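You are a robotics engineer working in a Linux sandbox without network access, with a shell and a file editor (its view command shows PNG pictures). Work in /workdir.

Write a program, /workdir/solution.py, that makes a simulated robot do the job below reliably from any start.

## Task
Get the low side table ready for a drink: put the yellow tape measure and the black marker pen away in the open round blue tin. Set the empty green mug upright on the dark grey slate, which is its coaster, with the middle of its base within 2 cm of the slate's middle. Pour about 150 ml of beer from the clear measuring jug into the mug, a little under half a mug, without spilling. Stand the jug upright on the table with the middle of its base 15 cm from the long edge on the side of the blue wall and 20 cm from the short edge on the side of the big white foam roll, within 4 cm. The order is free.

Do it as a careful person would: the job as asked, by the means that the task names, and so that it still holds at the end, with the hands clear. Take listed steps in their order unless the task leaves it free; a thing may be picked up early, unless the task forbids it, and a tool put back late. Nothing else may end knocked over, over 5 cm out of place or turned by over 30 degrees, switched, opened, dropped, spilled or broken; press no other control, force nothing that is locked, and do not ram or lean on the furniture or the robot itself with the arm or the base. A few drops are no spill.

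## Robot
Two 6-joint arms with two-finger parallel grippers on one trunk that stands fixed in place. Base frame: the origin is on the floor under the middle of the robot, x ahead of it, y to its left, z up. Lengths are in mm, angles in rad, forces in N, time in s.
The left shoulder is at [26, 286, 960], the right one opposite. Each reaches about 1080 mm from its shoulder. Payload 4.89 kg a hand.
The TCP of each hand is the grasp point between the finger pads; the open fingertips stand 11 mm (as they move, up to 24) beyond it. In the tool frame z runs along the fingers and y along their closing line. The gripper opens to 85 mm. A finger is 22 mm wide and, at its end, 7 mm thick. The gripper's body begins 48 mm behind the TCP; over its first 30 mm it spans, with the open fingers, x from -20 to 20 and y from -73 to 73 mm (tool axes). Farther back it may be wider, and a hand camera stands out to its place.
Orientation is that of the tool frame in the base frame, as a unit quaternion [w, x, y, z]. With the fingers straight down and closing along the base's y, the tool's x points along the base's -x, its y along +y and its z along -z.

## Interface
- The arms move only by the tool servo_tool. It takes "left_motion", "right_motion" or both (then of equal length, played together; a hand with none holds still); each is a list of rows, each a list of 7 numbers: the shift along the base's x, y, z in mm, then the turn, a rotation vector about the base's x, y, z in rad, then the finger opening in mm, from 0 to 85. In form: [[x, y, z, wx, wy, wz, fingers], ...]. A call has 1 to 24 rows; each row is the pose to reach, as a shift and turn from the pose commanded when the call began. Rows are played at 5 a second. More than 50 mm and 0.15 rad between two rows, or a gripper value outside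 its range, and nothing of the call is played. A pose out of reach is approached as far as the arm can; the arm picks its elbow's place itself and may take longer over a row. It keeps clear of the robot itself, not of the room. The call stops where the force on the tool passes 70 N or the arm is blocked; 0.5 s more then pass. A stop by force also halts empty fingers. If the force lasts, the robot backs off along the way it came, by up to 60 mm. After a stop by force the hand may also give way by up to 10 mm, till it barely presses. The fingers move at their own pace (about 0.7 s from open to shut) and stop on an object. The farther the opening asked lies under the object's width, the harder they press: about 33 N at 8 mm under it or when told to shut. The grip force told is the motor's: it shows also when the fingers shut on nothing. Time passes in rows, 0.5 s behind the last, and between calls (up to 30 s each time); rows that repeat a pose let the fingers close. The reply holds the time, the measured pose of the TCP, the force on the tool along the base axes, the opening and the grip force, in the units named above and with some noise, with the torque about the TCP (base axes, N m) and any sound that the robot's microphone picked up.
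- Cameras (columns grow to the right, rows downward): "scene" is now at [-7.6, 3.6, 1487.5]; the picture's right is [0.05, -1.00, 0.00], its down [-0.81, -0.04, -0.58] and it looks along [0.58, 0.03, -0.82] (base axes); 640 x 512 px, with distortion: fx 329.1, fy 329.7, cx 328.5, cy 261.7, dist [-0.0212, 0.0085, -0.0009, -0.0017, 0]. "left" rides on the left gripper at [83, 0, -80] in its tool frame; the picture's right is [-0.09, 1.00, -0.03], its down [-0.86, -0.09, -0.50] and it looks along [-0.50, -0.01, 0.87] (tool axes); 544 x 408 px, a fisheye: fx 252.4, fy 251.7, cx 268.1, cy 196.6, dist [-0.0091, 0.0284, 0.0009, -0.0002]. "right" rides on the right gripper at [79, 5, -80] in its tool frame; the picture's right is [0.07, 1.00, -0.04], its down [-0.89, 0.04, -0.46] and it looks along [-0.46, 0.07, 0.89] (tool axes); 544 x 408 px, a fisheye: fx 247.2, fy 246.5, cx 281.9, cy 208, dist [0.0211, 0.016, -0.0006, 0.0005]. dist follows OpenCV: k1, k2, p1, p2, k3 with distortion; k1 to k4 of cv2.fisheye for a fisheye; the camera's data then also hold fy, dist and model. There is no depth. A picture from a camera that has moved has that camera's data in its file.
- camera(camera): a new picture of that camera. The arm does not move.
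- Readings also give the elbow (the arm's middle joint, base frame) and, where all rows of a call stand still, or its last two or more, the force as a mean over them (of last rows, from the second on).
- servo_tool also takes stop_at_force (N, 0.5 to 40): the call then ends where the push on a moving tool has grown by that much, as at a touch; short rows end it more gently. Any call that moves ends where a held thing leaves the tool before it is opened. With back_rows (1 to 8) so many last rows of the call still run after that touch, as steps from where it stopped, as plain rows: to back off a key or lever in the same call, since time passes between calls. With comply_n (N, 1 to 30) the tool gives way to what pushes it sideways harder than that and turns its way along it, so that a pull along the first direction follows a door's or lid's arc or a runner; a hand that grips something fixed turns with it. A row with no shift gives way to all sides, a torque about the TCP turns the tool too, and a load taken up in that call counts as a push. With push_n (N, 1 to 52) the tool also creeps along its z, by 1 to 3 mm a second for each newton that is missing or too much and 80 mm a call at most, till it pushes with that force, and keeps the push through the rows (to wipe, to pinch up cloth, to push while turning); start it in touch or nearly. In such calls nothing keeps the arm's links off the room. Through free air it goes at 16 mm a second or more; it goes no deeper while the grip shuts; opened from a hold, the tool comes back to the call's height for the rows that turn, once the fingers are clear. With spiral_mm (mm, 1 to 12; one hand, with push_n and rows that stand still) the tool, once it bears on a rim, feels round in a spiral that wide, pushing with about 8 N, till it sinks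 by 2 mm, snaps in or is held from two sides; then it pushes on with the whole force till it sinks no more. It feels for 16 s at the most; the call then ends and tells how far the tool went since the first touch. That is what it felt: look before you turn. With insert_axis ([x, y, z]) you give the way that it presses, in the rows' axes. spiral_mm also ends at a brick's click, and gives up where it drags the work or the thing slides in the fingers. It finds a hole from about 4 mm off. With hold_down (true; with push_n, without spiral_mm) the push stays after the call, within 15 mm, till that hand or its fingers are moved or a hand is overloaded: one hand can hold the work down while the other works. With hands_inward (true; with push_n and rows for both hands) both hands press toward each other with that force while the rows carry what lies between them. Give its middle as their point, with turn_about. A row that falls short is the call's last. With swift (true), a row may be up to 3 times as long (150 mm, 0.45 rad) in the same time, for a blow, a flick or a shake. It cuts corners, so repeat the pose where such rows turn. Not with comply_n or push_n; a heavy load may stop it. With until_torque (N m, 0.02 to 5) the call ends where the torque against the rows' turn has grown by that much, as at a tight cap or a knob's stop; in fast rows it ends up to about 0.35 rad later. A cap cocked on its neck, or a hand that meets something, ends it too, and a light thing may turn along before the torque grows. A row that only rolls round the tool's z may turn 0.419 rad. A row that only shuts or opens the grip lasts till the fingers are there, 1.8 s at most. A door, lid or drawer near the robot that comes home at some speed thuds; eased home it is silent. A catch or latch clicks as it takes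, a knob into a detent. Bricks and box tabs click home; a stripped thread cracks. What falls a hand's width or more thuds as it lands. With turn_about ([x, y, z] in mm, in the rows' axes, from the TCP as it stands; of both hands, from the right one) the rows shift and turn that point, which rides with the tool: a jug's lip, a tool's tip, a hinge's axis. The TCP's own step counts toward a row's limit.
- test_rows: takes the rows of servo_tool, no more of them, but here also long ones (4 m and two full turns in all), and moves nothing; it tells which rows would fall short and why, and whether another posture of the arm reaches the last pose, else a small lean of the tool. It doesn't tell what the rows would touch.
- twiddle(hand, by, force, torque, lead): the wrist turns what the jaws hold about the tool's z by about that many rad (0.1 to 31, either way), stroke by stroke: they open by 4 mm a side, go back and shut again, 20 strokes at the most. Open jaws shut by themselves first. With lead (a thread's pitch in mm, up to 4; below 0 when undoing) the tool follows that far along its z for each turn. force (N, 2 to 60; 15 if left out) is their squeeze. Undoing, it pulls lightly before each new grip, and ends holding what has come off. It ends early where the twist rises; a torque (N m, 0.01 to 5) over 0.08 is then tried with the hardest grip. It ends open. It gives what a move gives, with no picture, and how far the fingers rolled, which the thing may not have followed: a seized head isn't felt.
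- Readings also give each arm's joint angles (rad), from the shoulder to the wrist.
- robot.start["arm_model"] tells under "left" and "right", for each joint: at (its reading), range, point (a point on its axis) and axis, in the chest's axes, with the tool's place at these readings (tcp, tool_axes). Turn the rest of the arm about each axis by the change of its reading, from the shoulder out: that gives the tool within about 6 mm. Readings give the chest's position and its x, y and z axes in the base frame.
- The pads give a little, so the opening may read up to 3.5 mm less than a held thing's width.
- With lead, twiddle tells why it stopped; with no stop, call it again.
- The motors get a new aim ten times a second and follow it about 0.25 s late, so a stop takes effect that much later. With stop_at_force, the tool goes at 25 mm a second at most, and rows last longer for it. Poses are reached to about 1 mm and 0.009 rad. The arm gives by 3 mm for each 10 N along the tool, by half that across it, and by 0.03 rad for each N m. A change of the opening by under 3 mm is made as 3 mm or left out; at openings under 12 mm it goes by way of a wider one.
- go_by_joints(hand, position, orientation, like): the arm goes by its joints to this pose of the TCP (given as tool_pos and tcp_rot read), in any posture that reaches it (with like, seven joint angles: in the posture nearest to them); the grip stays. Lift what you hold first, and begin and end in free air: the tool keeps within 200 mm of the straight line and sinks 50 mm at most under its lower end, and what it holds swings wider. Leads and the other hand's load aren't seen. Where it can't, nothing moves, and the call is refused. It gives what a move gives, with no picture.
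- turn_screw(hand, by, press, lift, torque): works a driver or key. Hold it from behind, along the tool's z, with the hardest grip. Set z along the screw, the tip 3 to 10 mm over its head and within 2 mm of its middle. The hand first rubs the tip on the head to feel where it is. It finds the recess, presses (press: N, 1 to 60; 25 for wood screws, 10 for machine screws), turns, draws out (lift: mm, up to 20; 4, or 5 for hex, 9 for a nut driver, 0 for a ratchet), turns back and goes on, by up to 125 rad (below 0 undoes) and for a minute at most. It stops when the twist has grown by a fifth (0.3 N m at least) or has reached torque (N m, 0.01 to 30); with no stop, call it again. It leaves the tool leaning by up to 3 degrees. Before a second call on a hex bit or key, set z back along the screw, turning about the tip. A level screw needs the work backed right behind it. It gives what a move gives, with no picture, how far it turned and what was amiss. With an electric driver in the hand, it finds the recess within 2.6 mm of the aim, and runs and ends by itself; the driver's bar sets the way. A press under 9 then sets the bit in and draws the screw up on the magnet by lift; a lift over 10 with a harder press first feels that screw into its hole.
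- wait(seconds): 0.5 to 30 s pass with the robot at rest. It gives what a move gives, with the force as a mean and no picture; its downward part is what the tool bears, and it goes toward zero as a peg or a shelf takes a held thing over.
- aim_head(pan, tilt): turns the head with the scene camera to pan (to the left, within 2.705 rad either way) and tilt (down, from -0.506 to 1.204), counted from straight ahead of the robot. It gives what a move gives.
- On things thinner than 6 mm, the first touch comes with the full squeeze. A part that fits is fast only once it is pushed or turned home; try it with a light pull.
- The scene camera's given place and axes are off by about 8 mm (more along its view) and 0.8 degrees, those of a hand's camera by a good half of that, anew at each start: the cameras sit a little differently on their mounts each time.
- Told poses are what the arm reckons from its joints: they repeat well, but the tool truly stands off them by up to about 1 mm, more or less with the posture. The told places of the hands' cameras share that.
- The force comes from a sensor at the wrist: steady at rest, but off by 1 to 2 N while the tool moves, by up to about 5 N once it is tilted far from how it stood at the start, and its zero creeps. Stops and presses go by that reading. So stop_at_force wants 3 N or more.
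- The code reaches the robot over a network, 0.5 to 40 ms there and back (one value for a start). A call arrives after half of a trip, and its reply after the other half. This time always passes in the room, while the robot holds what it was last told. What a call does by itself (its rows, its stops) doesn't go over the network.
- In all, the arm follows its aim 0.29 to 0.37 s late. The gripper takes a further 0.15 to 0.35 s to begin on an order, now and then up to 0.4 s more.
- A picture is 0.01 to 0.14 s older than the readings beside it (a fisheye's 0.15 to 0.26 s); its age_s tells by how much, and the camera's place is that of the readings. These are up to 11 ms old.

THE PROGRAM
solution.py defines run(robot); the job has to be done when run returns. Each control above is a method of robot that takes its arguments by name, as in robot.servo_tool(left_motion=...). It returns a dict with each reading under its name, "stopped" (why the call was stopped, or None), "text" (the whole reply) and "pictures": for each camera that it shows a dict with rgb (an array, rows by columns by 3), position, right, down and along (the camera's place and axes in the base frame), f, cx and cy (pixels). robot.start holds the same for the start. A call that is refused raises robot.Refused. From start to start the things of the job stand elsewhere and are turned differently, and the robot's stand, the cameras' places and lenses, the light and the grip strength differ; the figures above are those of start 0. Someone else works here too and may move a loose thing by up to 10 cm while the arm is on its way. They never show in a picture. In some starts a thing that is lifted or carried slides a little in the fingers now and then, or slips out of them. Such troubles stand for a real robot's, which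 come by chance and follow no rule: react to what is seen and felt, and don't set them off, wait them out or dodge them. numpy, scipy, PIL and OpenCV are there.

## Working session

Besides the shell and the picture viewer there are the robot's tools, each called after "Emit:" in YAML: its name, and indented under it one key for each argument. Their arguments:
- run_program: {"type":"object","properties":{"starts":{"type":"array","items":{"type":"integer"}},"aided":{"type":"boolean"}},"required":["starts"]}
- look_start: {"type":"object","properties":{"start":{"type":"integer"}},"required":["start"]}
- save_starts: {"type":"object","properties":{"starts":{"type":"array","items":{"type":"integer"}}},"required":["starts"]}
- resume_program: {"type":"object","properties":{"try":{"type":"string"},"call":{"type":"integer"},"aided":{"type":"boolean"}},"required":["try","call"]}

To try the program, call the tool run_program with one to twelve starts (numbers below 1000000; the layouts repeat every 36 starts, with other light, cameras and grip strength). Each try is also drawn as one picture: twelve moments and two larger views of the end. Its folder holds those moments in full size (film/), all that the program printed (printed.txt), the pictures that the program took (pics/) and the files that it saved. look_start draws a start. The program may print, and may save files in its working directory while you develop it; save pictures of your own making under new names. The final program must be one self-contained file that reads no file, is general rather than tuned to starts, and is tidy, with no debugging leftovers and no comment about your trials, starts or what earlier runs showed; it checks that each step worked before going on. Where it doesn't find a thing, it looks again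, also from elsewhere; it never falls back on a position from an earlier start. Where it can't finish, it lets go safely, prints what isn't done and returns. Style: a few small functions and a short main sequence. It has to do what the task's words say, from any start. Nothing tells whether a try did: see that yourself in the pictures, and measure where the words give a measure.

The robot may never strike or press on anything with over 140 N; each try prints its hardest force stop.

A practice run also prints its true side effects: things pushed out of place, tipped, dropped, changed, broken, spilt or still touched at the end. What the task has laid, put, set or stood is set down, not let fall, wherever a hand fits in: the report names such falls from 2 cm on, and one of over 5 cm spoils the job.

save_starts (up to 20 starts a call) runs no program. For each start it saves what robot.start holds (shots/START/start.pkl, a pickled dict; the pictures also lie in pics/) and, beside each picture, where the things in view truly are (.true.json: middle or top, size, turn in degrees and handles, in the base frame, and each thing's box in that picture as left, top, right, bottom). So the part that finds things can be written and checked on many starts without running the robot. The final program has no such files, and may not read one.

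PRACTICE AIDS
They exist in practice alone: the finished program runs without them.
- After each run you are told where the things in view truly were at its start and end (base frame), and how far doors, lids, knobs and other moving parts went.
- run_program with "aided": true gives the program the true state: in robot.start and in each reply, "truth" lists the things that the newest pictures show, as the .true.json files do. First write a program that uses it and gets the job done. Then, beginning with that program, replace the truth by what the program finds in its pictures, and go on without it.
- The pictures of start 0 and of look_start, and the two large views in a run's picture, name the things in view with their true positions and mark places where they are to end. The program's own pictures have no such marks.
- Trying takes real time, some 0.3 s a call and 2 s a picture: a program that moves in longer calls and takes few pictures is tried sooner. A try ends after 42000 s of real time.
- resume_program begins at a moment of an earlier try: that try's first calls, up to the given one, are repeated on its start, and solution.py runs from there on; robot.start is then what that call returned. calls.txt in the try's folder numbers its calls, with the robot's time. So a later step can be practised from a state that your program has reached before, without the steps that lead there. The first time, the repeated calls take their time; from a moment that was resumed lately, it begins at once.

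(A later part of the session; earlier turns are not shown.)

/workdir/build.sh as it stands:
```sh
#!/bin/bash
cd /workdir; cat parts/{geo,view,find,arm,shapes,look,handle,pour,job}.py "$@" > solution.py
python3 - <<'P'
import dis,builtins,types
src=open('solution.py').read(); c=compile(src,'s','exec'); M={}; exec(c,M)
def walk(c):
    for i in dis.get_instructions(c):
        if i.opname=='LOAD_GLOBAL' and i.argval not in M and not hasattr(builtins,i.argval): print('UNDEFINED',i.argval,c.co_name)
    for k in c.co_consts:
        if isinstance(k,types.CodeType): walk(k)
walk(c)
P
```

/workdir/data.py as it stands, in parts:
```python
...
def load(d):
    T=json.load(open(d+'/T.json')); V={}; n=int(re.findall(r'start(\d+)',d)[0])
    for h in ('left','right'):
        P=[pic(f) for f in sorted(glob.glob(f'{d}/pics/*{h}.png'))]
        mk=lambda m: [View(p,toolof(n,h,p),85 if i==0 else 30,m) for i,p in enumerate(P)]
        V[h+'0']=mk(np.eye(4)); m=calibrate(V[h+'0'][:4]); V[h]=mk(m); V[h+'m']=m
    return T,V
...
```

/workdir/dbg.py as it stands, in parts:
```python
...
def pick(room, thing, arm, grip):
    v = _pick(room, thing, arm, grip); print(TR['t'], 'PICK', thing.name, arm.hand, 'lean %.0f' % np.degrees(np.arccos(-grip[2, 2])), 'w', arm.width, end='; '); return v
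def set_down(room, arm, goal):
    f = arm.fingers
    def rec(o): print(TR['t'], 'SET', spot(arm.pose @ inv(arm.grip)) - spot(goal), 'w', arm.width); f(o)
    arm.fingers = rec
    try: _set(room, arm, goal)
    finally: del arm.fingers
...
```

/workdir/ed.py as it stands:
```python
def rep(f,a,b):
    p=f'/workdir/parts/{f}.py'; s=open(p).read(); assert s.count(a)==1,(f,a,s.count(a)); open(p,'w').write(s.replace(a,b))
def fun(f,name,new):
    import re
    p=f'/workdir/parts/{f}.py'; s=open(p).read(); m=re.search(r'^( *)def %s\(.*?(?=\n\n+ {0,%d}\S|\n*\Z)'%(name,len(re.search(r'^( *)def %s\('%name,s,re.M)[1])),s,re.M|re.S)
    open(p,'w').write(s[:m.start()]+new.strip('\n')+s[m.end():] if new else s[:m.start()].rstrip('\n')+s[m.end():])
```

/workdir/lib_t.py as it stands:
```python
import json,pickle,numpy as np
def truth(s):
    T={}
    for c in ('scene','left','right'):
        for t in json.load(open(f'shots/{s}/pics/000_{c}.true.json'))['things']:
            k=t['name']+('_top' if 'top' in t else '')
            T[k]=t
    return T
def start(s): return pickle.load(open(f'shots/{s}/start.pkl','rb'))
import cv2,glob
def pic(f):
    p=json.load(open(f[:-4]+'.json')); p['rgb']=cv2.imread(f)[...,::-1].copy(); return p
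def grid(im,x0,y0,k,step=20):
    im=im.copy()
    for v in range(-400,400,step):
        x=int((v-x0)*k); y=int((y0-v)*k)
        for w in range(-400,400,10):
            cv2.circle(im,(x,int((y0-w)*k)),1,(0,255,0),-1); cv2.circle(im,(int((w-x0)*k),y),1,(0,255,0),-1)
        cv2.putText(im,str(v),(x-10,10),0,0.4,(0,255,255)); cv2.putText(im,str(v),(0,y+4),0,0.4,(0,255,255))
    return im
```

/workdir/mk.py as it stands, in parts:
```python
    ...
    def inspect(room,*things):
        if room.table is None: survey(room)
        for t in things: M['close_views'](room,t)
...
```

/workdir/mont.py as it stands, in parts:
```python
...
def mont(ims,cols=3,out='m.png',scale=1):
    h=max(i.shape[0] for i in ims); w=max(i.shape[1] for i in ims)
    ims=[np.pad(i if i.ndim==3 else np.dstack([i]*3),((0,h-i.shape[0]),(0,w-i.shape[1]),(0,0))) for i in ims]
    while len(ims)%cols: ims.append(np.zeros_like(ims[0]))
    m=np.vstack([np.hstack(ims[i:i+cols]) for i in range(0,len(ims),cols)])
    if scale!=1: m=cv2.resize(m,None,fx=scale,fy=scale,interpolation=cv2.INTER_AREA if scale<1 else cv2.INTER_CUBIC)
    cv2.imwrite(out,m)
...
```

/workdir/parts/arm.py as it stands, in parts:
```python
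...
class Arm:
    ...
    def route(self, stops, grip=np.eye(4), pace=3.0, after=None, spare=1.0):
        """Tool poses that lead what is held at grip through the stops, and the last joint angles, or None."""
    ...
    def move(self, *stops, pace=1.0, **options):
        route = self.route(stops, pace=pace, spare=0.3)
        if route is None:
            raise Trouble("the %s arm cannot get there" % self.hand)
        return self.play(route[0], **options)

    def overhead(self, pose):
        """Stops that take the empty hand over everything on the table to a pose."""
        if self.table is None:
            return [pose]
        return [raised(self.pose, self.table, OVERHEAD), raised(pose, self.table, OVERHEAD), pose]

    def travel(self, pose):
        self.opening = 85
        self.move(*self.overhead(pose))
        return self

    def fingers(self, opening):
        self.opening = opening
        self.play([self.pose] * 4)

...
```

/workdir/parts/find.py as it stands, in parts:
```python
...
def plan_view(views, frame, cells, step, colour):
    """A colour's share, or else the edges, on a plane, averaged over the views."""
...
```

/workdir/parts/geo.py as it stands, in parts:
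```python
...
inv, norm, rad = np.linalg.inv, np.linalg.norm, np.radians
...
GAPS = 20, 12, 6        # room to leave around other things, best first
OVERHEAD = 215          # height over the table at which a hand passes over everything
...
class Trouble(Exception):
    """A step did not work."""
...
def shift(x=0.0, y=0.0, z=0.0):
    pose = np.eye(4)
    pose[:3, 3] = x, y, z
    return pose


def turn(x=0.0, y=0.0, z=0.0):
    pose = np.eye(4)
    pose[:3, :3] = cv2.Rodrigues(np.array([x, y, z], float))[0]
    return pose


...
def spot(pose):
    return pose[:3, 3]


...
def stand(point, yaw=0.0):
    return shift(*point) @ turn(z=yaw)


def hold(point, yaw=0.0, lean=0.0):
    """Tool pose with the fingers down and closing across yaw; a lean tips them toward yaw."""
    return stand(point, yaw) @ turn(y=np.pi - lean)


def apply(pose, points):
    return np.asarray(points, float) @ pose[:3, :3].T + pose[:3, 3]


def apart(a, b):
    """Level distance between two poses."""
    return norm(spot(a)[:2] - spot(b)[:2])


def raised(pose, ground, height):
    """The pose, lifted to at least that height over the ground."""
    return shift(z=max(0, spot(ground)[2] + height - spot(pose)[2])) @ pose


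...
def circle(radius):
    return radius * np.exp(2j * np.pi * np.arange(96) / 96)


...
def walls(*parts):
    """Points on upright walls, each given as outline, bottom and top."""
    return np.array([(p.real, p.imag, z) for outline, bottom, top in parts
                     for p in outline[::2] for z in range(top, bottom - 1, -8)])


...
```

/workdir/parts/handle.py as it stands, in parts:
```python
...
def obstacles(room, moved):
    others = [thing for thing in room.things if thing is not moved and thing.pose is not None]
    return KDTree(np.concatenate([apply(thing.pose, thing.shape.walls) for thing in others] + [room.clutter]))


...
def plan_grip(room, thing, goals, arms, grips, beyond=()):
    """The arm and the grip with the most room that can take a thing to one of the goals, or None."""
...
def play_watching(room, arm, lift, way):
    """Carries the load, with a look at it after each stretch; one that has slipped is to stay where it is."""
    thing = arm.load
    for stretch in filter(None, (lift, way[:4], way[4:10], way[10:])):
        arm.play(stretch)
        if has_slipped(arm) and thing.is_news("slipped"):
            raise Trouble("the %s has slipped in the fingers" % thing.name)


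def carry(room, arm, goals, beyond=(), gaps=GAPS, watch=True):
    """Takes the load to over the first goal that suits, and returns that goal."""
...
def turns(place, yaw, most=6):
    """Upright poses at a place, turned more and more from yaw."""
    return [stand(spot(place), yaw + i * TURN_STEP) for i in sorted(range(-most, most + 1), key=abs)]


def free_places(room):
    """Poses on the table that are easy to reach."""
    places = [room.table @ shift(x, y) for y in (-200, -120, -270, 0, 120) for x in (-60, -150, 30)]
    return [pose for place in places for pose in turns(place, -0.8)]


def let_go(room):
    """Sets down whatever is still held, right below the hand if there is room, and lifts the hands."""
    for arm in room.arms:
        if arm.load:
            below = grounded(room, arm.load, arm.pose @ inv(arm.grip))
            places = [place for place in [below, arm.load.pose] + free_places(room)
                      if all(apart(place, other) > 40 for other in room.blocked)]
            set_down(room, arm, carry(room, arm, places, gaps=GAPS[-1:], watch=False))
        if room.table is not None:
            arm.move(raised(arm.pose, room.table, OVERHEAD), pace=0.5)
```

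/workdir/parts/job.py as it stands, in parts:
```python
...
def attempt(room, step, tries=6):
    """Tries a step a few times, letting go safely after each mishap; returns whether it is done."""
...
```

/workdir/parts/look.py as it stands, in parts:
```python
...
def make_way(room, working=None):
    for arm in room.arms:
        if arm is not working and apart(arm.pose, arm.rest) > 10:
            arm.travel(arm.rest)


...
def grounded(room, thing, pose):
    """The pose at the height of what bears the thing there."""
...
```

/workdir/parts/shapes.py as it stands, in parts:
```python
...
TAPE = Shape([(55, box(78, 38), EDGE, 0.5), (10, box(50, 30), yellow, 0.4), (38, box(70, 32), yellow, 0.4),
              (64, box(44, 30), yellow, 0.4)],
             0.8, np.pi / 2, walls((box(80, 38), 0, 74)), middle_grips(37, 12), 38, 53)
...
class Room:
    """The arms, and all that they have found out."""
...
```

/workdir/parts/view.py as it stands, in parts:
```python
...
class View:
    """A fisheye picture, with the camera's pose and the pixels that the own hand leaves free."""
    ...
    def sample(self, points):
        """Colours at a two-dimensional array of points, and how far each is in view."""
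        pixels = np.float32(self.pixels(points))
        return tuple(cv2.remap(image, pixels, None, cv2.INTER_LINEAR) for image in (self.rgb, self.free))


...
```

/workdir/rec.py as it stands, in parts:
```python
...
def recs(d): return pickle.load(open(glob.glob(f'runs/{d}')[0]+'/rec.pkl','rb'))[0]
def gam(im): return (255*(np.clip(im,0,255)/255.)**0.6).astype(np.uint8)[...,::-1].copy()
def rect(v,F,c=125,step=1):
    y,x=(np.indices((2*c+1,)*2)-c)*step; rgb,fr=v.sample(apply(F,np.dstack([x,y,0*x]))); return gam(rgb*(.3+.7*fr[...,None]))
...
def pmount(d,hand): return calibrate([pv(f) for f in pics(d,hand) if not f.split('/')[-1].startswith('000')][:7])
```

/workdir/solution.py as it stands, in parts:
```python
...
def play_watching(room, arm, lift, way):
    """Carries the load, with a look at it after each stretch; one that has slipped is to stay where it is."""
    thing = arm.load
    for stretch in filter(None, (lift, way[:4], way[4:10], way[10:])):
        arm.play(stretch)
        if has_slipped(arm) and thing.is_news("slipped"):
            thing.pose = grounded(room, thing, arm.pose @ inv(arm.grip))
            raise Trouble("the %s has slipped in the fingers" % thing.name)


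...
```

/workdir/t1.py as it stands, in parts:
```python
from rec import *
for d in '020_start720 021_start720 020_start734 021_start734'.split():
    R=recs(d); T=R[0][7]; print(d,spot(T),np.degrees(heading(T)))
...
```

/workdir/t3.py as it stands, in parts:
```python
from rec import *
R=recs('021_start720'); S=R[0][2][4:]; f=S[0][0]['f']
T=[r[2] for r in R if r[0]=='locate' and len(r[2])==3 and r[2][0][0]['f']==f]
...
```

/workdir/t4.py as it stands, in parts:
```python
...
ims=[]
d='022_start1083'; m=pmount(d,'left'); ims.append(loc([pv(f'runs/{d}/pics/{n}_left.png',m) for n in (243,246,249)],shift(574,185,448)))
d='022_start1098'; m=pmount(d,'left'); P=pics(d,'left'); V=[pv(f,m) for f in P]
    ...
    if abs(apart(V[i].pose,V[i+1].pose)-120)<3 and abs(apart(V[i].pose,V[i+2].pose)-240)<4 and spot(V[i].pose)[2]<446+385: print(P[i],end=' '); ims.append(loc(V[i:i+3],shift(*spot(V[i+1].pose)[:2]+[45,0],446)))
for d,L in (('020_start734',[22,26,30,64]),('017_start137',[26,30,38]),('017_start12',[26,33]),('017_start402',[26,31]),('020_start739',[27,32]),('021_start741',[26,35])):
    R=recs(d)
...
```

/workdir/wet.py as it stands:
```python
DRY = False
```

```bash
cd /workdir && export OMP_NUM_THREADS=1 OPENBLAS_NUM_THREADS=1 && python3 - <<'E'
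from ed import *
rep('handle','''            raise Trouble("the %s has slipped''','''            thing.pose = grounded(room, thing, arm.pose @ inv(arm.grip))
            raise Trouble("the %s has slipped''')
fun('handle','let_go','''
def let_go(room):
    """Sets down whatever is still held, as near as can be to its own place, and lifts the hands."""
    for arm in room.arms:
        if arm.load:
            places = sorted([arm.load.pose] + free_places(room), key=lambda place: apart(place, arm.load.pose))
            places = [place for place in places if all(apart(place, other) > 40 for other in room.blocked)]
            set_down(room, arm, carry(room, arm, places, gaps=GAPS[-1:], watch=False))
        if room.table is not None:
            arm.move(raised(arm.pose, room.table, OVERHEAD), pace=0.5)
''')
from rec import *
d='022_start1083'; m=pmount(d,'left'); mr=pmount(d,'right')
open('res1.py','w').write(f'''
DRY = False
def _run(robot):
    room = Room(robot); z = 448; arm = room.left
    room.table = room.left.table = room.right.table = stand([752, 108, z], rad(2))
    room.left.mount, room.right.mount = np.array({m.tolist()}), np.array({mr.tolist()})
    room.left.first_shots = room.right.first_shots = [0] * 10
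    room.slate.pose, room.tin.pose, room.jug.pose = stand([563, 62, z], rad(-20)), stand([822, 176, z]), stand([801, -127, z], rad(-87))
    room.pen.pose, room.tape.pose = stand([839, 185, z + 3.5], rad(98)), stand([574, 185, z], rad(-21))
    room.clutter = apply(shift(647, 370, z), walls((circle(58), 0, 84)))
    if arm.width < 50:
        room.mug.pose = stand([563, 62, z + 9], np.pi)
        arm.load, arm.opening, arm.grip = room.tape, 0, TAPE.grips[0]
        room.tape.pose = grounded(room, room.tape, arm.pose @ inv(arm.grip))
    print(attempt(room, put_tape_away), attempt(room, put_pen_away, 1))
''')
E
./build.sh dbg.py res1.py
```

```text
(no output)
```

Emit:
resume_program:
  try: "022_start1083"
  call: 191

```text
start 1083: the program ran to its end; ended at 502 s after 106 calls; force stops 0; side effects: none; picture: runs/025_start1083/film.png
truly, at the start (base frame, mm): tape measure middle [574.0, 185.0, 485.0], turned -21.0 degrees; biscuit tin middle [822.0, 176.0, 490.0], turned 2.0 degrees; marker pen middle [593.0, -107.0, 456.0], turned 2.0 degrees; mug middle [611.0, -235.0, 495.0], turned 2.0 degrees; slate top [563.0, 62.0, 457.0], turned -20.0 degrees; measuring jug middle [801.0, -141.0, 520.0], turned -87.0 degrees; low side table top [754.0, 104.0, 448.0], turned 2.0 degrees; marker cap middle [597.0, -155.0, 457.0], turned 2.0 degrees; tape measure lock middle [533.0, 201.0, 488.0], slid to 0.1 (shut 0.0, open 8.0); packing foam roll middle [596.0, -563.0, 435.0], turned 2.0 degrees; lot sticker middle [981.0, -212.0, 448.0], turned 2.0 degrees; plastic strip coil middle [647.0, 370.0, 485.0], turned 17.0 degrees; spray head middle [826.0, -612.0, 400.0], turned -162.0 degrees; orange torch middle [499.0, 360.0, 468.0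], turned 91.0 degrees; dark cabinet left door middle [764.0, 646.0, 835.0], turned to 0.0 degrees (shut 0.0, open 100.0); kitchen spray trigger middle [860.0, -601.0, 473.0], turned to -0.0 degrees (shut 0.0, open 19.0)
truly, at the end (base frame, mm): tape measure middle [807.0, 148.0, 489.0], turned -79.0 degrees; biscuit tin middle [822.0, 176.0, 490.0], turned 2.0 degrees; marker pen middle [839.0, 185.0, 460.0], turned 8.0 degrees; mug middle [547.0, 62.0, 504.0], turned 174.0 degrees; slate top [563.0, 62.0, 457.0], turned -20.0 degrees; measuring jug middle [801.0, -141.0, 520.0], turned -87.0 degrees; low side table top [754.0, 104.0, 448.0], turned 2.0 degrees; marker cap middle [848.0, 137.0, 460.0], turned 8.0 degrees; lot sticker middle [981.0, -212.0, 448.0], turned 2.0 degrees; lid middle [895.0, 379.0, 465.0], turned 2.0 degrees; slate middle [563.0, 62.0, 452.0], turned -20.0 degrees; plastic strip coil middle [647.0, 370.0, 485.0], turned 17.0 degrees
truly, parts that move: tape measure lock slides from 0 (shut) to 8 (open) mm: 0.1 at the start, 0.1 to 0.2 on the way, 0.2 at the end; dark cabinet left door turns from 0 (shut) to 100 (open) degrees: 0 at the start, 0 to 0 on the way, 0 at the end; kitchen spray trigger turns from 0 (shut) to 19 (open) degrees: -0 at the start, -0 to -0 on the way, -0 at the end; tool case lid turns from 0 (shut) to 105 (open) degrees: -0 at the start, -0 to -0 on the way, -0 at the end; dark cabinet right door turns from 0 (shut) to 100 (open) degrees: 0 at the start, 0 to 0 on the way, 0 at the end; measuring tape slides from 0 (shut) to 204 (open) mm: -0 at the start, -0 to -0 on the way, -0 at the end; torch button slides from 0 (shut) to 2 (open) mm: -0 at the start, -0 to -0 on the way, -0 at the end
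354.9 SET [ 0.7 -0.  43. ] w 38.1
419.7 PICK tape measure left lean 17 w 38.1; 437.1 SET [ 0.2 -0.3  0.5] w 38.1
True True
```

Emit:
resume_program:
  try: "022_start1083"
  call: 207

```text
start 1083: the program ran to its end; ended at 577 s after 136 calls; force stops 0; side effects: sale mug tipped; picture: runs/026_start1083/film.png
truly, at the start (base frame, mm): tape measure middle [574.0, 185.0, 485.0], turned -21.0 degrees; biscuit tin middle [822.0, 176.0, 490.0], turned 2.0 degrees; marker pen middle [593.0, -107.0, 456.0], turned 2.0 degrees; mug middle [611.0, -235.0, 495.0], turned 2.0 degrees; slate top [563.0, 62.0, 457.0], turned -20.0 degrees; measuring jug middle [801.0, -141.0, 520.0], turned -87.0 degrees; low side table top [754.0, 104.0, 448.0], turned 2.0 degrees; marker cap middle [597.0, -155.0, 457.0], turned 2.0 degrees; tape measure lock middle [533.0, 201.0, 488.0], slid to 0.1 (shut 0.0, open 8.0); packing foam roll middle [596.0, -563.0, 435.0], turned 2.0 degrees; lot sticker middle [981.0, -212.0, 448.0], turned 2.0 degrees; plastic strip coil middle [647.0, 370.0, 485.0], turned 17.0 degrees; spray head middle [826.0, -612.0, 400.0], turned -162.0 degrees; orange torch middle [499.0, 360.0, 468.0], turned 91.0 degrees; dark cabinet left door middle [764.0, 646.0, 835.0], turned to 0.0 degrees (shut 0.0, open 100.0); kitchen spray trigger middle [860.0, -601.0, 473.0], turned to -0.0 degrees (shut 0.0, open 19.0)
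truly, at the end (base frame, mm): tape measure middle [797.0, 191.0, 489.0], turned -79.0 degrees; biscuit tin middle [822.0, 176.0, 490.0], turned 2.0 degrees; marker pen middle [839.0, 185.0, 460.0], turned 8.0 degrees; mug middle [388.0, 171.0, 38.0], turned -91.0 degrees; slate top [563.0, 62.0, 457.0], turned -20.0 degrees; measuring jug middle [801.0, -141.0, 520.0], turned -87.0 degrees; low side table top [754.0, 104.0, 448.0], turned 2.0 degrees; marker cap middle [848.0, 137.0, 460.0], turned 8.0 degrees; lot sticker middle [981.0, -212.0, 448.0], turned 2.0 degrees; lid middle [895.0, 379.0, 465.0], turned 2.0 degrees; slate middle [563.0, 62.0, 452.0], turned -20.0 degrees; plastic strip coil middle [647.0, 370.0, 485.0], turned 17.0 degrees
truly, parts that move: tape measure lock slides from 0 (shut) to 8 (open) mm: 0.1 at the start, 0.1 to 2.4 on the way, 2.4 at the end; dark cabinet left door turns from 0 (shut) to 100 (open) degrees: 0 at the start, 0 to 0 on the way, 0 at the end; kitchen spray trigger turns from 0 (shut) to 19 (open) degrees: -0 at the start, -0 to -0 on the way, -0 at the end; measuring tape slides from 0 (shut) to 204 (open) mm: -0 at the start, -0 to -0 on the way, -0 at the end; tool case lid turns from 0 (shut) to 105 (open) degrees: -0 at the start, -0 to -0 on the way, -0 at the end; dark cabinet right door turns from 0 (shut) to 100 (open) degrees: 0 at the start, 0 to 0 on the way, 0 at the end; torch button slides from 0 (shut) to 2 (open) mm: -0 at the start, -0 to -0 on the way, -0 at the end; receiver carton flap turns from 0 (shut) to 150 (open) degrees: 16.6 at the start, 16.6 to 16.6 on the way, 16.6 at the end
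440.8 PICK tape measure left lean 17 w 38.1;    stop 444.2 stopped in row 12 (left hand): the held thing left the tool; the commanded pose is now the measured one
put tape away: the tape measure has left the fingers
497.5 PICK tape measure left lean 17 w 38.1; 513.3 SET [-0.3  0.   5.9] w 38.1
True True
```

```bash
cd /workdir && python3 - <<'E'
from rec import *
R=recs('026_start1083'); ims=[]
for i,r in enumerate(R):
    if r[1]=='tape measure':
        v=View(*r[2][len(r[2])//2]); im=gam(v.rgb); cv2.putText(im,f'{i} {r[0]}',(5,20),0,.7,(0,255,255),2); ims.append(im)
mont(ims[:12],4,scale=.7)
E
```

```text
(no output)
```

View /workdir/m.png

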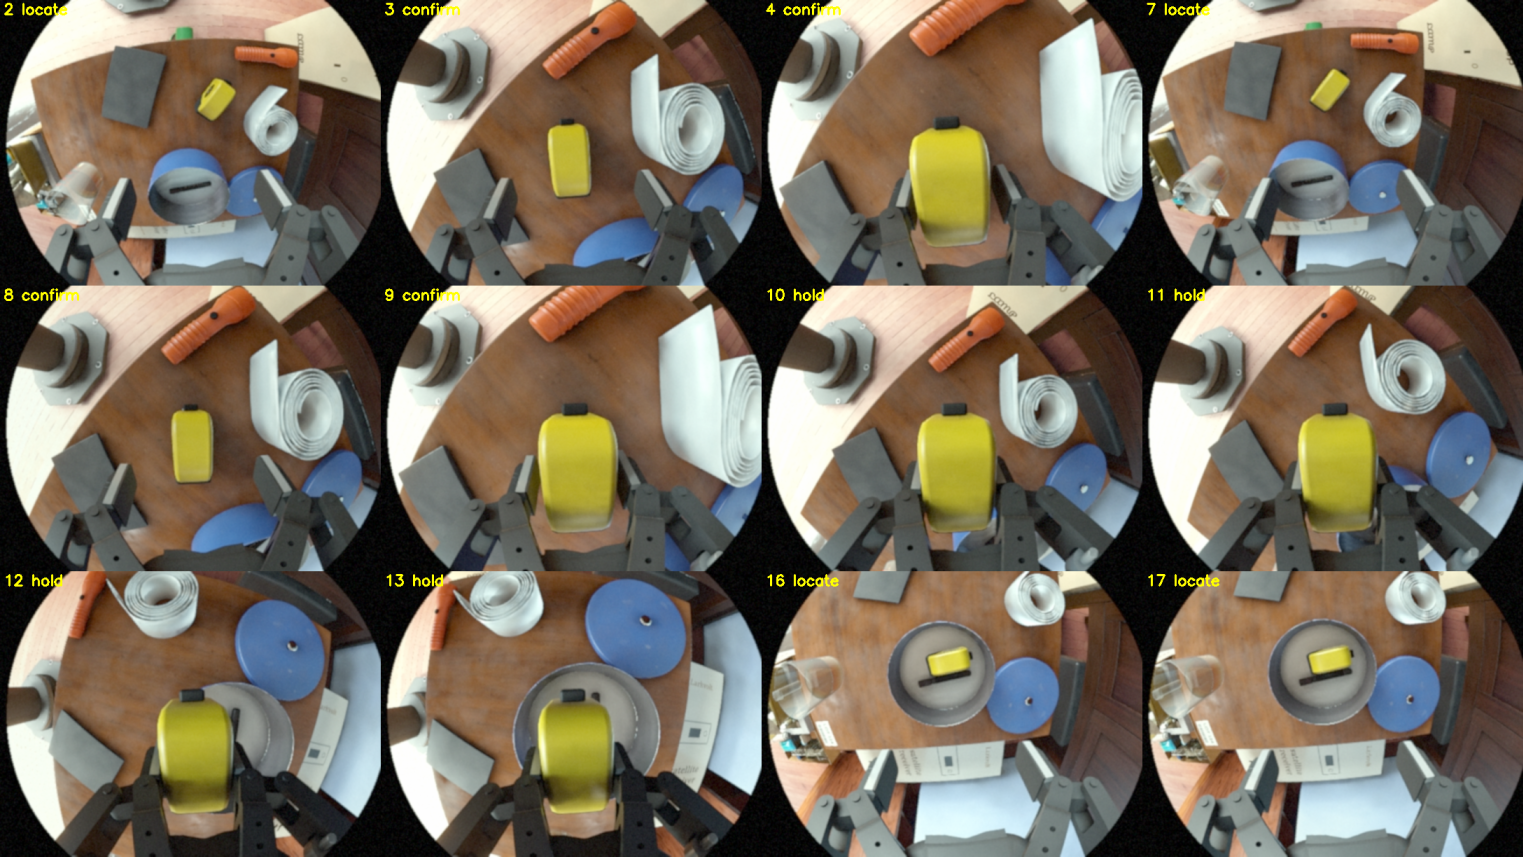

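```bash
cd /workdir && cat > res2.py <<'E'

DRY = False
def _run(robot):
    room = Room(robot); arm = room.left
    print(attempt(room, put_pen_away))
    inspect(room, room.tape)
    tree = obstacles(room, room.tape); P = room.tape.pose
    s = max((1, -1), key=lambda s: min(tree.query(spot(P @ shift(0, 56 * s, 5)))[0], spot(inv(room.table) @ P @ shift(0, 56 * s))[0] + 281))
    a, b = P @ hold([0, -36 * s, 86]), P @ hold([0, 25 * s, 86])
    if not arm.route(arm.overhead(a)): a, b = a @ turn(z=np.pi), b @ turn(z=np.pi)
    make_way(room, arm); arm.travel(shift(z=80) @ a); arm.fingers(0); arm.move(a, pace=.4, stop_at_force=6); arm.move(b, pace=.3, stop_at_force=8); arm.move(shift(z=100) @ b)
    print(attempt(room, put_tape_away), attempt(room, put_pen_away, 1))
E
./build.sh dbg.py res2.py
```

```text
(no output)
```

Emit:
run_program:
  starts: [1081,1086,1102]
  aided: true

```text
start 1081: the program ran to its end; ended at 343 s after 193 calls; force stops 0; side effects: torch was pushed out of place; picture: runs/027_start1081/film.png
truly, at the start (base frame, mm): tape measure middle [443.0, 233.0, 469.0], turned 92.0 degrees; biscuit tin middle [748.0, 72.0, 474.0], turned -7.0 degrees; marker pen middle [529.0, -171.0, 440.0], turned -2.0 degrees; mug middle [508.0, -290.0, 479.0], turned -2.0 degrees; slate top [516.0, 46.0, 441.0], turned -64.0 degrees; measuring jug middle [741.0, -173.0, 504.0], turned -2.0 degrees; low side table top [704.0, 28.0, 432.0], turned -2.0 degrees; marker cap middle [529.0, -219.0, 441.0], turned -2.0 degrees; plastic strip coil middle [634.0, 214.0, 474.0], turned 28.0 degrees; packing foam roll middle [499.0, -626.0, 426.0], turned -2.0 degrees; slate middle [516.0, 46.0, 436.0], turned -64.0 degrees; tape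 measure lock middle [445.0, 188.0, 472.0], slid to 0.1 (shut 0.0, open 8.0); torch button middle [509.0, 312.0, 469.0], slid to -0.0 (shut 0.0, open 2.0)
truly, at the end (base frame, mm): tape measure middle [726.0, 76.0, 473.0], turned 93.0 degrees; biscuit tin middle [748.0, 72.0, 474.0], turned -7.0 degrees; marker pen middle [762.0, 76.0, 444.0], turned 2.0 degrees; mug middle [508.0, -290.0, 479.0], turned -2.0 degrees; slate top [516.0, 46.0, 441.0], turned -64.0 degrees; measuring jug middle [741.0, -173.0, 504.0], turned -2.0 degrees; low side table top [704.0, 28.0, 432.0], turned -2.0 degrees; tape measure lock middle [728.0, 32.0, 476.0], slid to 0.1 (shut 0.0, open 8.0); marker cap middle [764.0, 27.0, 444.0], turned 2.0 degrees; plastic strip coil middle [634.0, 214.0, 474.0], turned 28.0 degrees; lot sticker middle [909.0, -303.0, 432.0], turned -2.0 degrees; slate middle [516.0, 46.0, 436.0], turned -64.0 degrees; lid middle [864.0, 292.0, 449.0], turned -2.0 degrees
truly, parts that move: tape measure lock slides from 0 (shut) to 8 (open) mm: 0.1 at the start, 0.1 to 0.1 on the way, 0.1 at the end; torch button slides from 0 (shut) to 2 (open) mm: -0 at the start, -0 to -0 on the way, -0 at the end; dark cabinet left door turns from 0 (shut) to 100 (open) degrees: 0 at the start, 0 to 0 on the way, 0 at the end; measuring tape slides from 0 (shut) to 204 (open) mm: -0 at the start, -0 to -0 on the way, -0 at the end
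121.1 PICK marker pen left lean 17 w 14.8; 138.0 SET [ 0.2 -0.1 -4.3] w 14.8
True
264.0 PICK tape measure left lean 0 w 38.4; 280.4 SET [-0.1  0.3  0.7] w 38.0
True True

start 1086: the program ran to its end; ended at 351 s after 196 calls; force stops 0; side effects: none; picture: runs/027_start1086/film.png
truly, at the start (base frame, mm): tape measure middle [532.0, 206.0, 486.0], turned -93.0 degrees; biscuit tin middle [825.0, 161.0, 491.0], turned 3.0 degrees; marker pen middle [600.0, -125.0, 457.0], turned 3.0 degrees; mug middle [777.0, -223.0, 496.0], turned 3.0 degrees; slate top [545.0, 32.0, 458.0], turned -89.0 degrees; measuring jug middle [746.0, -41.0, 521.0], turned 6.0 degrees; low side table top [758.0, 88.0, 449.0], turned 3.0 degrees; plastic strip coil middle [697.0, 333.0, 486.0], turned 17.0 degrees; tape measure lock middle [534.0, 250.0, 489.0], slid to 0.1 (shut 0.0, open 8.0); torch button middle [560.0, 367.0, 486.0], slid to -0.0 (shut 0.0, open 2.0); marker cap middle [605.0, -174.0, 458.0], turned 3.0 degrees; dark cabinet left door middle [762.0, 629.0, 836.0], turned to 0.0 degrees (shut 0.0, open 100.0)
truly, at the end (base frame, mm): tape measure middle [808.0, 148.0, 490.0], turned -63.0 degrees; biscuit tin middle [825.0, 161.0, 491.0], turned 3.0 degrees; marker pen middle [838.0, 176.0, 461.0], turned 25.0 degrees; mug middle [777.0, -223.0, 496.0], turned 3.0 degrees; slate top [545.0, 32.0, 458.0], turned -89.0 degrees; measuring jug middle [746.0, -41.0, 521.0], turned 6.0 degrees; low side table top [758.0, 88.0, 449.0], turned 3.0 degrees; marker cap middle [861.0, 133.0, 462.0], turned 25.0 degrees; lot sticker middle [990.0, -225.0, 449.0], turned 3.0 degrees; lid middle [896.0, 364.0, 466.0], turned 3.0 degrees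; plastic strip coil middle [697.0, 333.0, 486.0], turned 17.0 degrees; slate middle [545.0, 32.0, 453.0], turned -89.0 degrees
truly, parts that move: tape measure lock slides from 0 (shut) to 8 (open) mm: 0.1 at the start, 0.1 to 0.1 on the way, 0.1 at the end; torch button slides from 0 (shut) to 2 (open) mm: -0 at the start, -0 to -0 on the way, -0 at the end; dark cabinet left door turns from 0 (shut) to 100 (open) degrees: 0 at the start, 0 to 0 on the way, 0 at the end; dark cabinet right door turns from 0 (shut) to 100 (open) degrees: 0 at the start, 0 to 0 on the way, 0 at the end; measuring tape slides from 0 (shut) to 204 (open) mm: -0 at the start, -0 to -0 on the way, -0 at the end; tool case lid turns from 0 (shut) to 105 (open) degrees: -0 at the start, -0 to -0 on the way, -0 at the end
133.6 PICK marker pen left lean 17 w 14.8; 152.7 SET [0.1 0.3 0.7] w 14.8
True
269.6 PICK tape measure left lean 0 w 37.8; 285.5 SET [-0.1 -0.2  0.6] w 37.8
True True

start 1102: the program ran to its end; ended at 347 s after 194 calls; force stops 0; side effects: none; picture: runs/027_start1102/film.png
truly, at the start (base frame, mm): tape measure middle [497.0, 188.0, 477.0], turned 86.0 degrees; biscuit tin middle [870.0, 75.0, 483.0], turned 93.0 degrees; marker pen middle [570.0, -177.0, 448.0], turned 1.0 degrees; mug middle [668.0, -292.0, 488.0], turned 1.0 degrees; slate top [581.0, 57.0, 449.0], turned -152.0 degrees; measuring jug middle [781.0, -169.0, 513.0], turned 1.0 degrees; low side table top [735.0, 31.0, 440.0], turned 1.0 degrees; dark cabinet left door middle [757.0, 572.0, 827.0], turned to 0.0 degrees (shut 0.0, open 100.0); plastic strip coil middle [611.0, 271.0, 481.0], turned -38.0 degrees; marker cap middle [572.0, -225.0, 449.0], turned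 1.0 degrees; packing foam roll middle [562.0, -633.0, 453.0], turned 1.0 degrees; lid middle [882.0, 302.0, 457.0], turned 1.0 degrees; tape measure lock middle [494.0, 143.0, 480.0], slid to 0.1 (shut 0.0, open 8.0)
truly, at the end (base frame, mm): tape measure middle [884.0, 92.0, 481.0], turned 113.0 degrees; biscuit tin middle [871.0, 75.0, 483.0], turned 93.0 degrees; marker pen middle [852.0, 74.0, 452.0], turned 21.0 degrees; mug middle [668.0, -292.0, 488.0], turned 1.0 degrees; slate top [581.0, 57.0, 449.0], turned -152.0 degrees; measuring jug middle [781.0, -169.0, 513.0], turned 1.0 degrees; low side table top [735.0, 31.0, 440.0], turned 1.0 degrees; tape measure lock middle [902.0, 51.0, 484.0], slid to 0.2 (shut 0.0, open 8.0); marker cap middle [871.0, 30.0, 453.0], turned 21.0 degrees; slate middle [581.0, 57.0, 445.0], turned -152.0 degrees; lot sticker middle [955.0, -290.0, 440.0], turned 1.0 degrees; lid middle [882.0, 302.0, 457.0], turned 1.0 degrees; plastic strip coil middle [611.0, 271.0, 481.0], turned -38.0 degrees
truly, parts that move: dark cabinet left door turns from 0 (shut) to 100 (open) degrees: 0 at the start, 0 to 0 on the way, 0 at the end; tape measure lock slides from 0 (shut) to 8 (open) mm: 0.1 at the start, 0.1 to 0.2 on the way, 0.2 at the end; torch button slides from 0 (shut) to 2 (open) mm: -0 at the start, -0 to -0 on the way, -0 at the end; measuring tape slides from 0 (shut) to 204 (open) mm: -0 at the start, -0 to -0 on the way, -0 at the end; receiver carton flap turns from 0 (shut) to 150 (open) degrees: 15.9 at the start, 15.9 to 15.9 on the way, 15.9 at the end; dark cabinet right door turns from 0 (shut) to 100 (open) degrees: 0 at the start, 0 to 0 on the way, 0 at the end
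122.3 PICK marker pen left lean 0 w 14.8; 140.6 SET [ 0.2  0.  -0.7] w 14.8
True
262.4 PICK tape measure left lean 0 w 38.0; 279.8 SET [ 0.1  0.4 -0.5] w 38.0
True True
```

```bash
cd /workdir && python3 - <<'E'
from rec import *
R=recs('027_start1081'); ims=[]
for i,r in enumerate(R):
    if r[1]=='tape measure' and len(r[2])<4:
        v=View(*r[2][len(r[2])//2]); im=gam(v.rgb); cv2.putText(im,f'{i} {r[0]}',(5,20),0,.7,(0,255,255),2); ims.append(im)
ims=ims[:5]
for d in ('027_start1081','027_start1086','027_start1102'):
    R=recs(d); V=[View(*a) for a in R[0][2]]
    w=plan_view(V,R[0][7]@shift(z=30),44,8,wood)[...,0]; im=np.dstack([np.uint8(np.clip(w*255,0,255))]*3); im[w<.08]=(0,0,255); ims.append(cv2.resize(im,(408,408),interpolation=0))
mont(ims,4,scale=.7)
E
```

```text
(no output)
```

View /workdir/m.png

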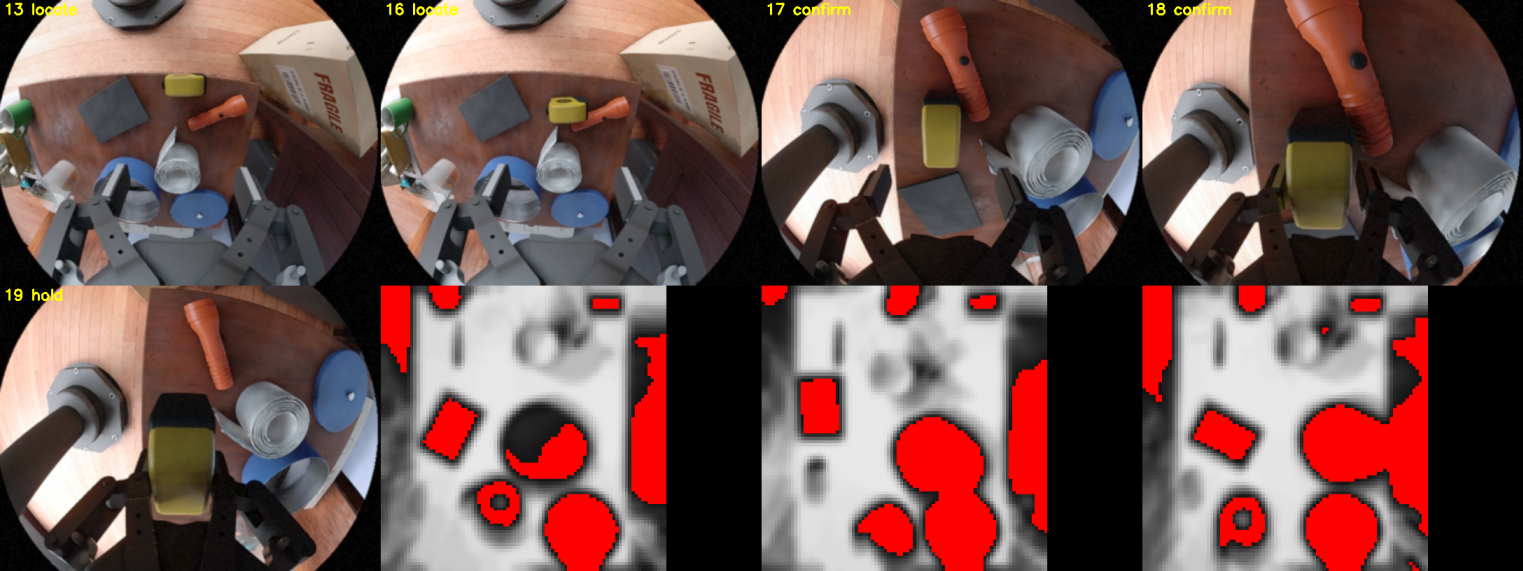

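```bash
cd /workdir && python3 - <<'E'
from rec import *
R=recs('027_start1081'); ims=[]
F=shift(509,306,432+20)
for i,r in enumerate(R):
    if i==0 or i>12 and len(r[2])<4:
        v=View(*r[2][0]); im=rect(v,F,130,1.3); cv2.putText(im,f'{i} {r[0]} {r[1][:4]}',(5,20),0,.6,(0,255,255),2); cv2.circle(im,(130,130),3,(0,255,0),-1); ims.append(im)
mont(ims[:18],6)
for d in ('027_start1081','027_start1086','027_start1102','021_start720','021_start734','021_start741','021_start744','021_start751'):
    R=recs(d); V=[View(*a) for a in R[0][2]]; T=R[0][7]
    y,x=np.mgrid[-330:330:6,-250:250:6]; P=apply(T,np.dstack([x,y,0*x+20]))
    o=[]
    for v in V[:4]:
        c,f=v.sample(P); c=c+4; q=np.log(c[...,0]/c[...,1])*(f>.9); tor=(abs(x+200)<40)&(abs(y-275)<60)
        k=np.argsort(q[tor])[-25:]; w=(y<0)&(f>.9)
        o.append('t %.2f r%3.0f w %.2f/%.2f r%3.0f'%(q[tor][k].mean(),c[tor][k,0].mean(),*np.percentile(q[w],[50,98]),np.median(c[w][:,0])))
    print(d,*o,sep=' | ')
E
```

```text
027_start1081 | t 1.34 r 78 w 0.45/0.73 r 82 | t 1.21 r 71 w 0.55/0.74 r 84 | t 1.51 r 67 w 0.57/0.76 r 73 | t 0.00 r  4 w 0.56/0.75 r 75
027_start1086 | t 1.26 r 98 w 0.44/0.71 r 76 | t 1.31 r 97 w 0.50/0.72 r 67 | t 1.42 r 85 w 0.52/0.73 r 62 | t 0.00 r  4 w 0.54/0.78 r 55
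027_start1102 | t 1.20 r104 w 0.51/0.70 r 85 | t 0.77 r 38 w 0.50/0.69 r 90 | t 0.00 r  7 w 0.52/0.70 r 82 | t 0.00 r  4 w 0.51/0.72 r 74
021_start720 | t 1.18 r 65 w 0.40/0.63 r 70 | t 1.22 r 90 w 0.41/0.63 r 74 | t 1.29 r 88 w 0.46/0.65 r 77 | t 0.51 r 39 w 0.44/0.64 r 75
021_start734 | t 1.34 r113 w 0.41/0.70 r 81 | t 1.51 r 99 w 0.44/0.74 r 66 | t 1.78 r 75 w 0.50/0.76 r 66 | t 0.00 r  4 w 0.51/0.77 r 66
021_start741 | t 1.36 r 70 w 0.49/0.74 r 70 | t 1.51 r 72 w 0.54/0.78 r 66 | t 1.50 r 69 w 0.55/0.76 r 78 | t 0.95 r 42 w 0.56/0.78 r 72
021_start744 | t 1.34 r 85 w 0.55/0.80 r 95 | t 1.44 r 78 w 0.57/0.82 r 84 | t 1.49 r 73 w 0.62/0.82 r 83 | t 0.00 r  4 w 0.60/0.83 r 86
021_start751 | t 1.44 r104 w 0.60/0.85 r 83 | t 0.00 r 43 w 0.61/0.84 r 85 | t 1.62 r 70 w 0.65/0.84 r 88 | t 0.00 r  4 w 0.64/0.85 r 87
```

View /workdir/m.png

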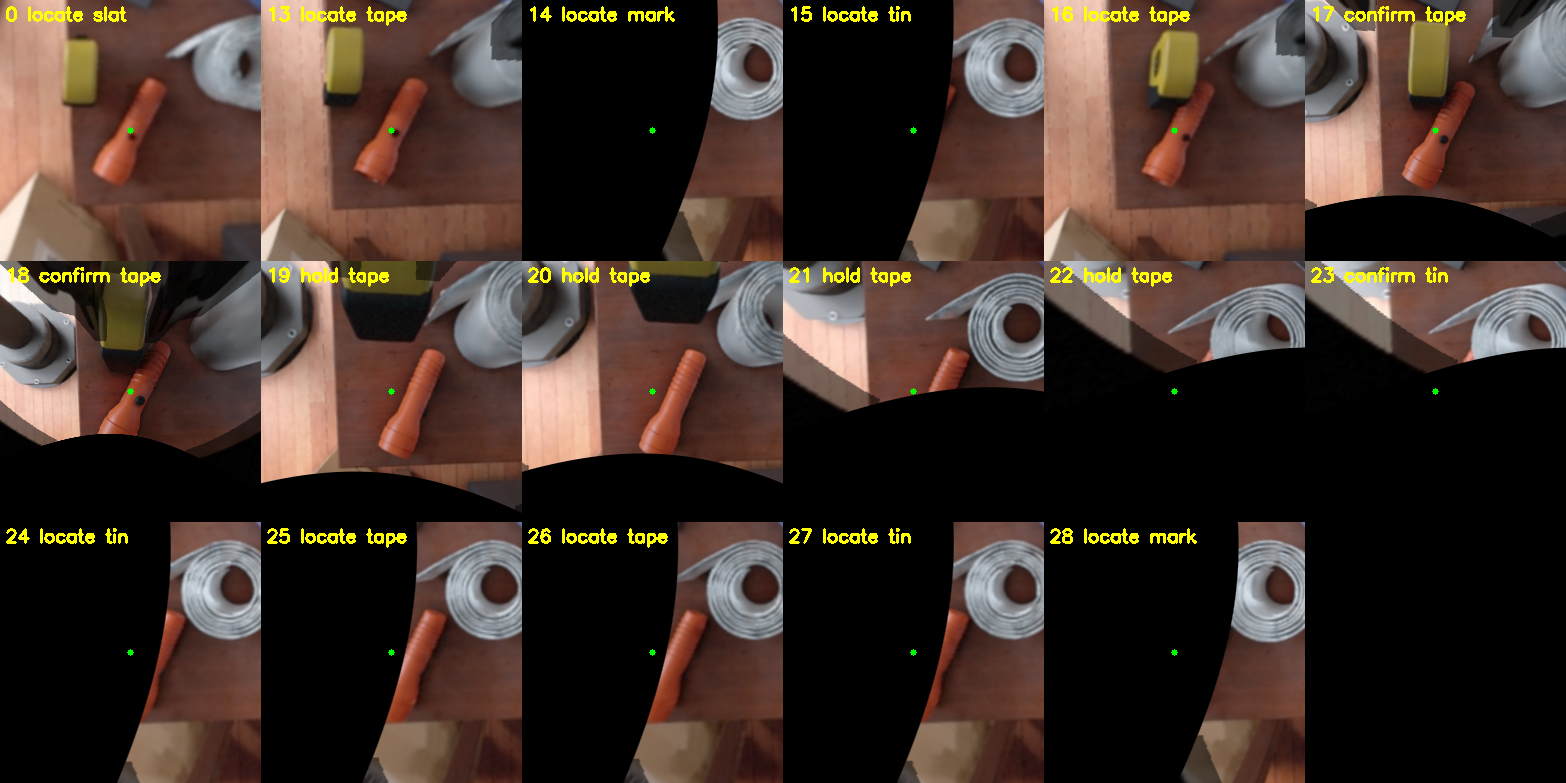

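```bash
cd /workdir && cat > res2.py <<'E'

DRY = False
def _run(robot):
    room = Room(robot); arm = room.left
    print(attempt(room, put_pen_away))
    inspect(room, room.tape)
    goals = [p @ shift(z=13) @ turn(x=s) for p in turns(room.table @ shift(-150, -200), 0.4 * (spot(room.tape.pose)[0] % 5)) for s in (0.7, -0.7)]
    arm, grip = plan_grip(room, room.tape, goals, room.arms, TAPE.grips)
    pick(room, room.tape, arm, grip); goal = carry(room, arm, goals, watch=False)
    arm.move(goal @ arm.grip, pace=.3, stop_at_force=6); arm.load = None; arm.fingers(60); arm.move(arm.pose @ shift(z=-90), pace=.3)
    print(attempt(room, put_tape_away), attempt(room, put_pen_away, 1))
E
./build.sh dbg.py res2.py
```

```text
(no output)
```

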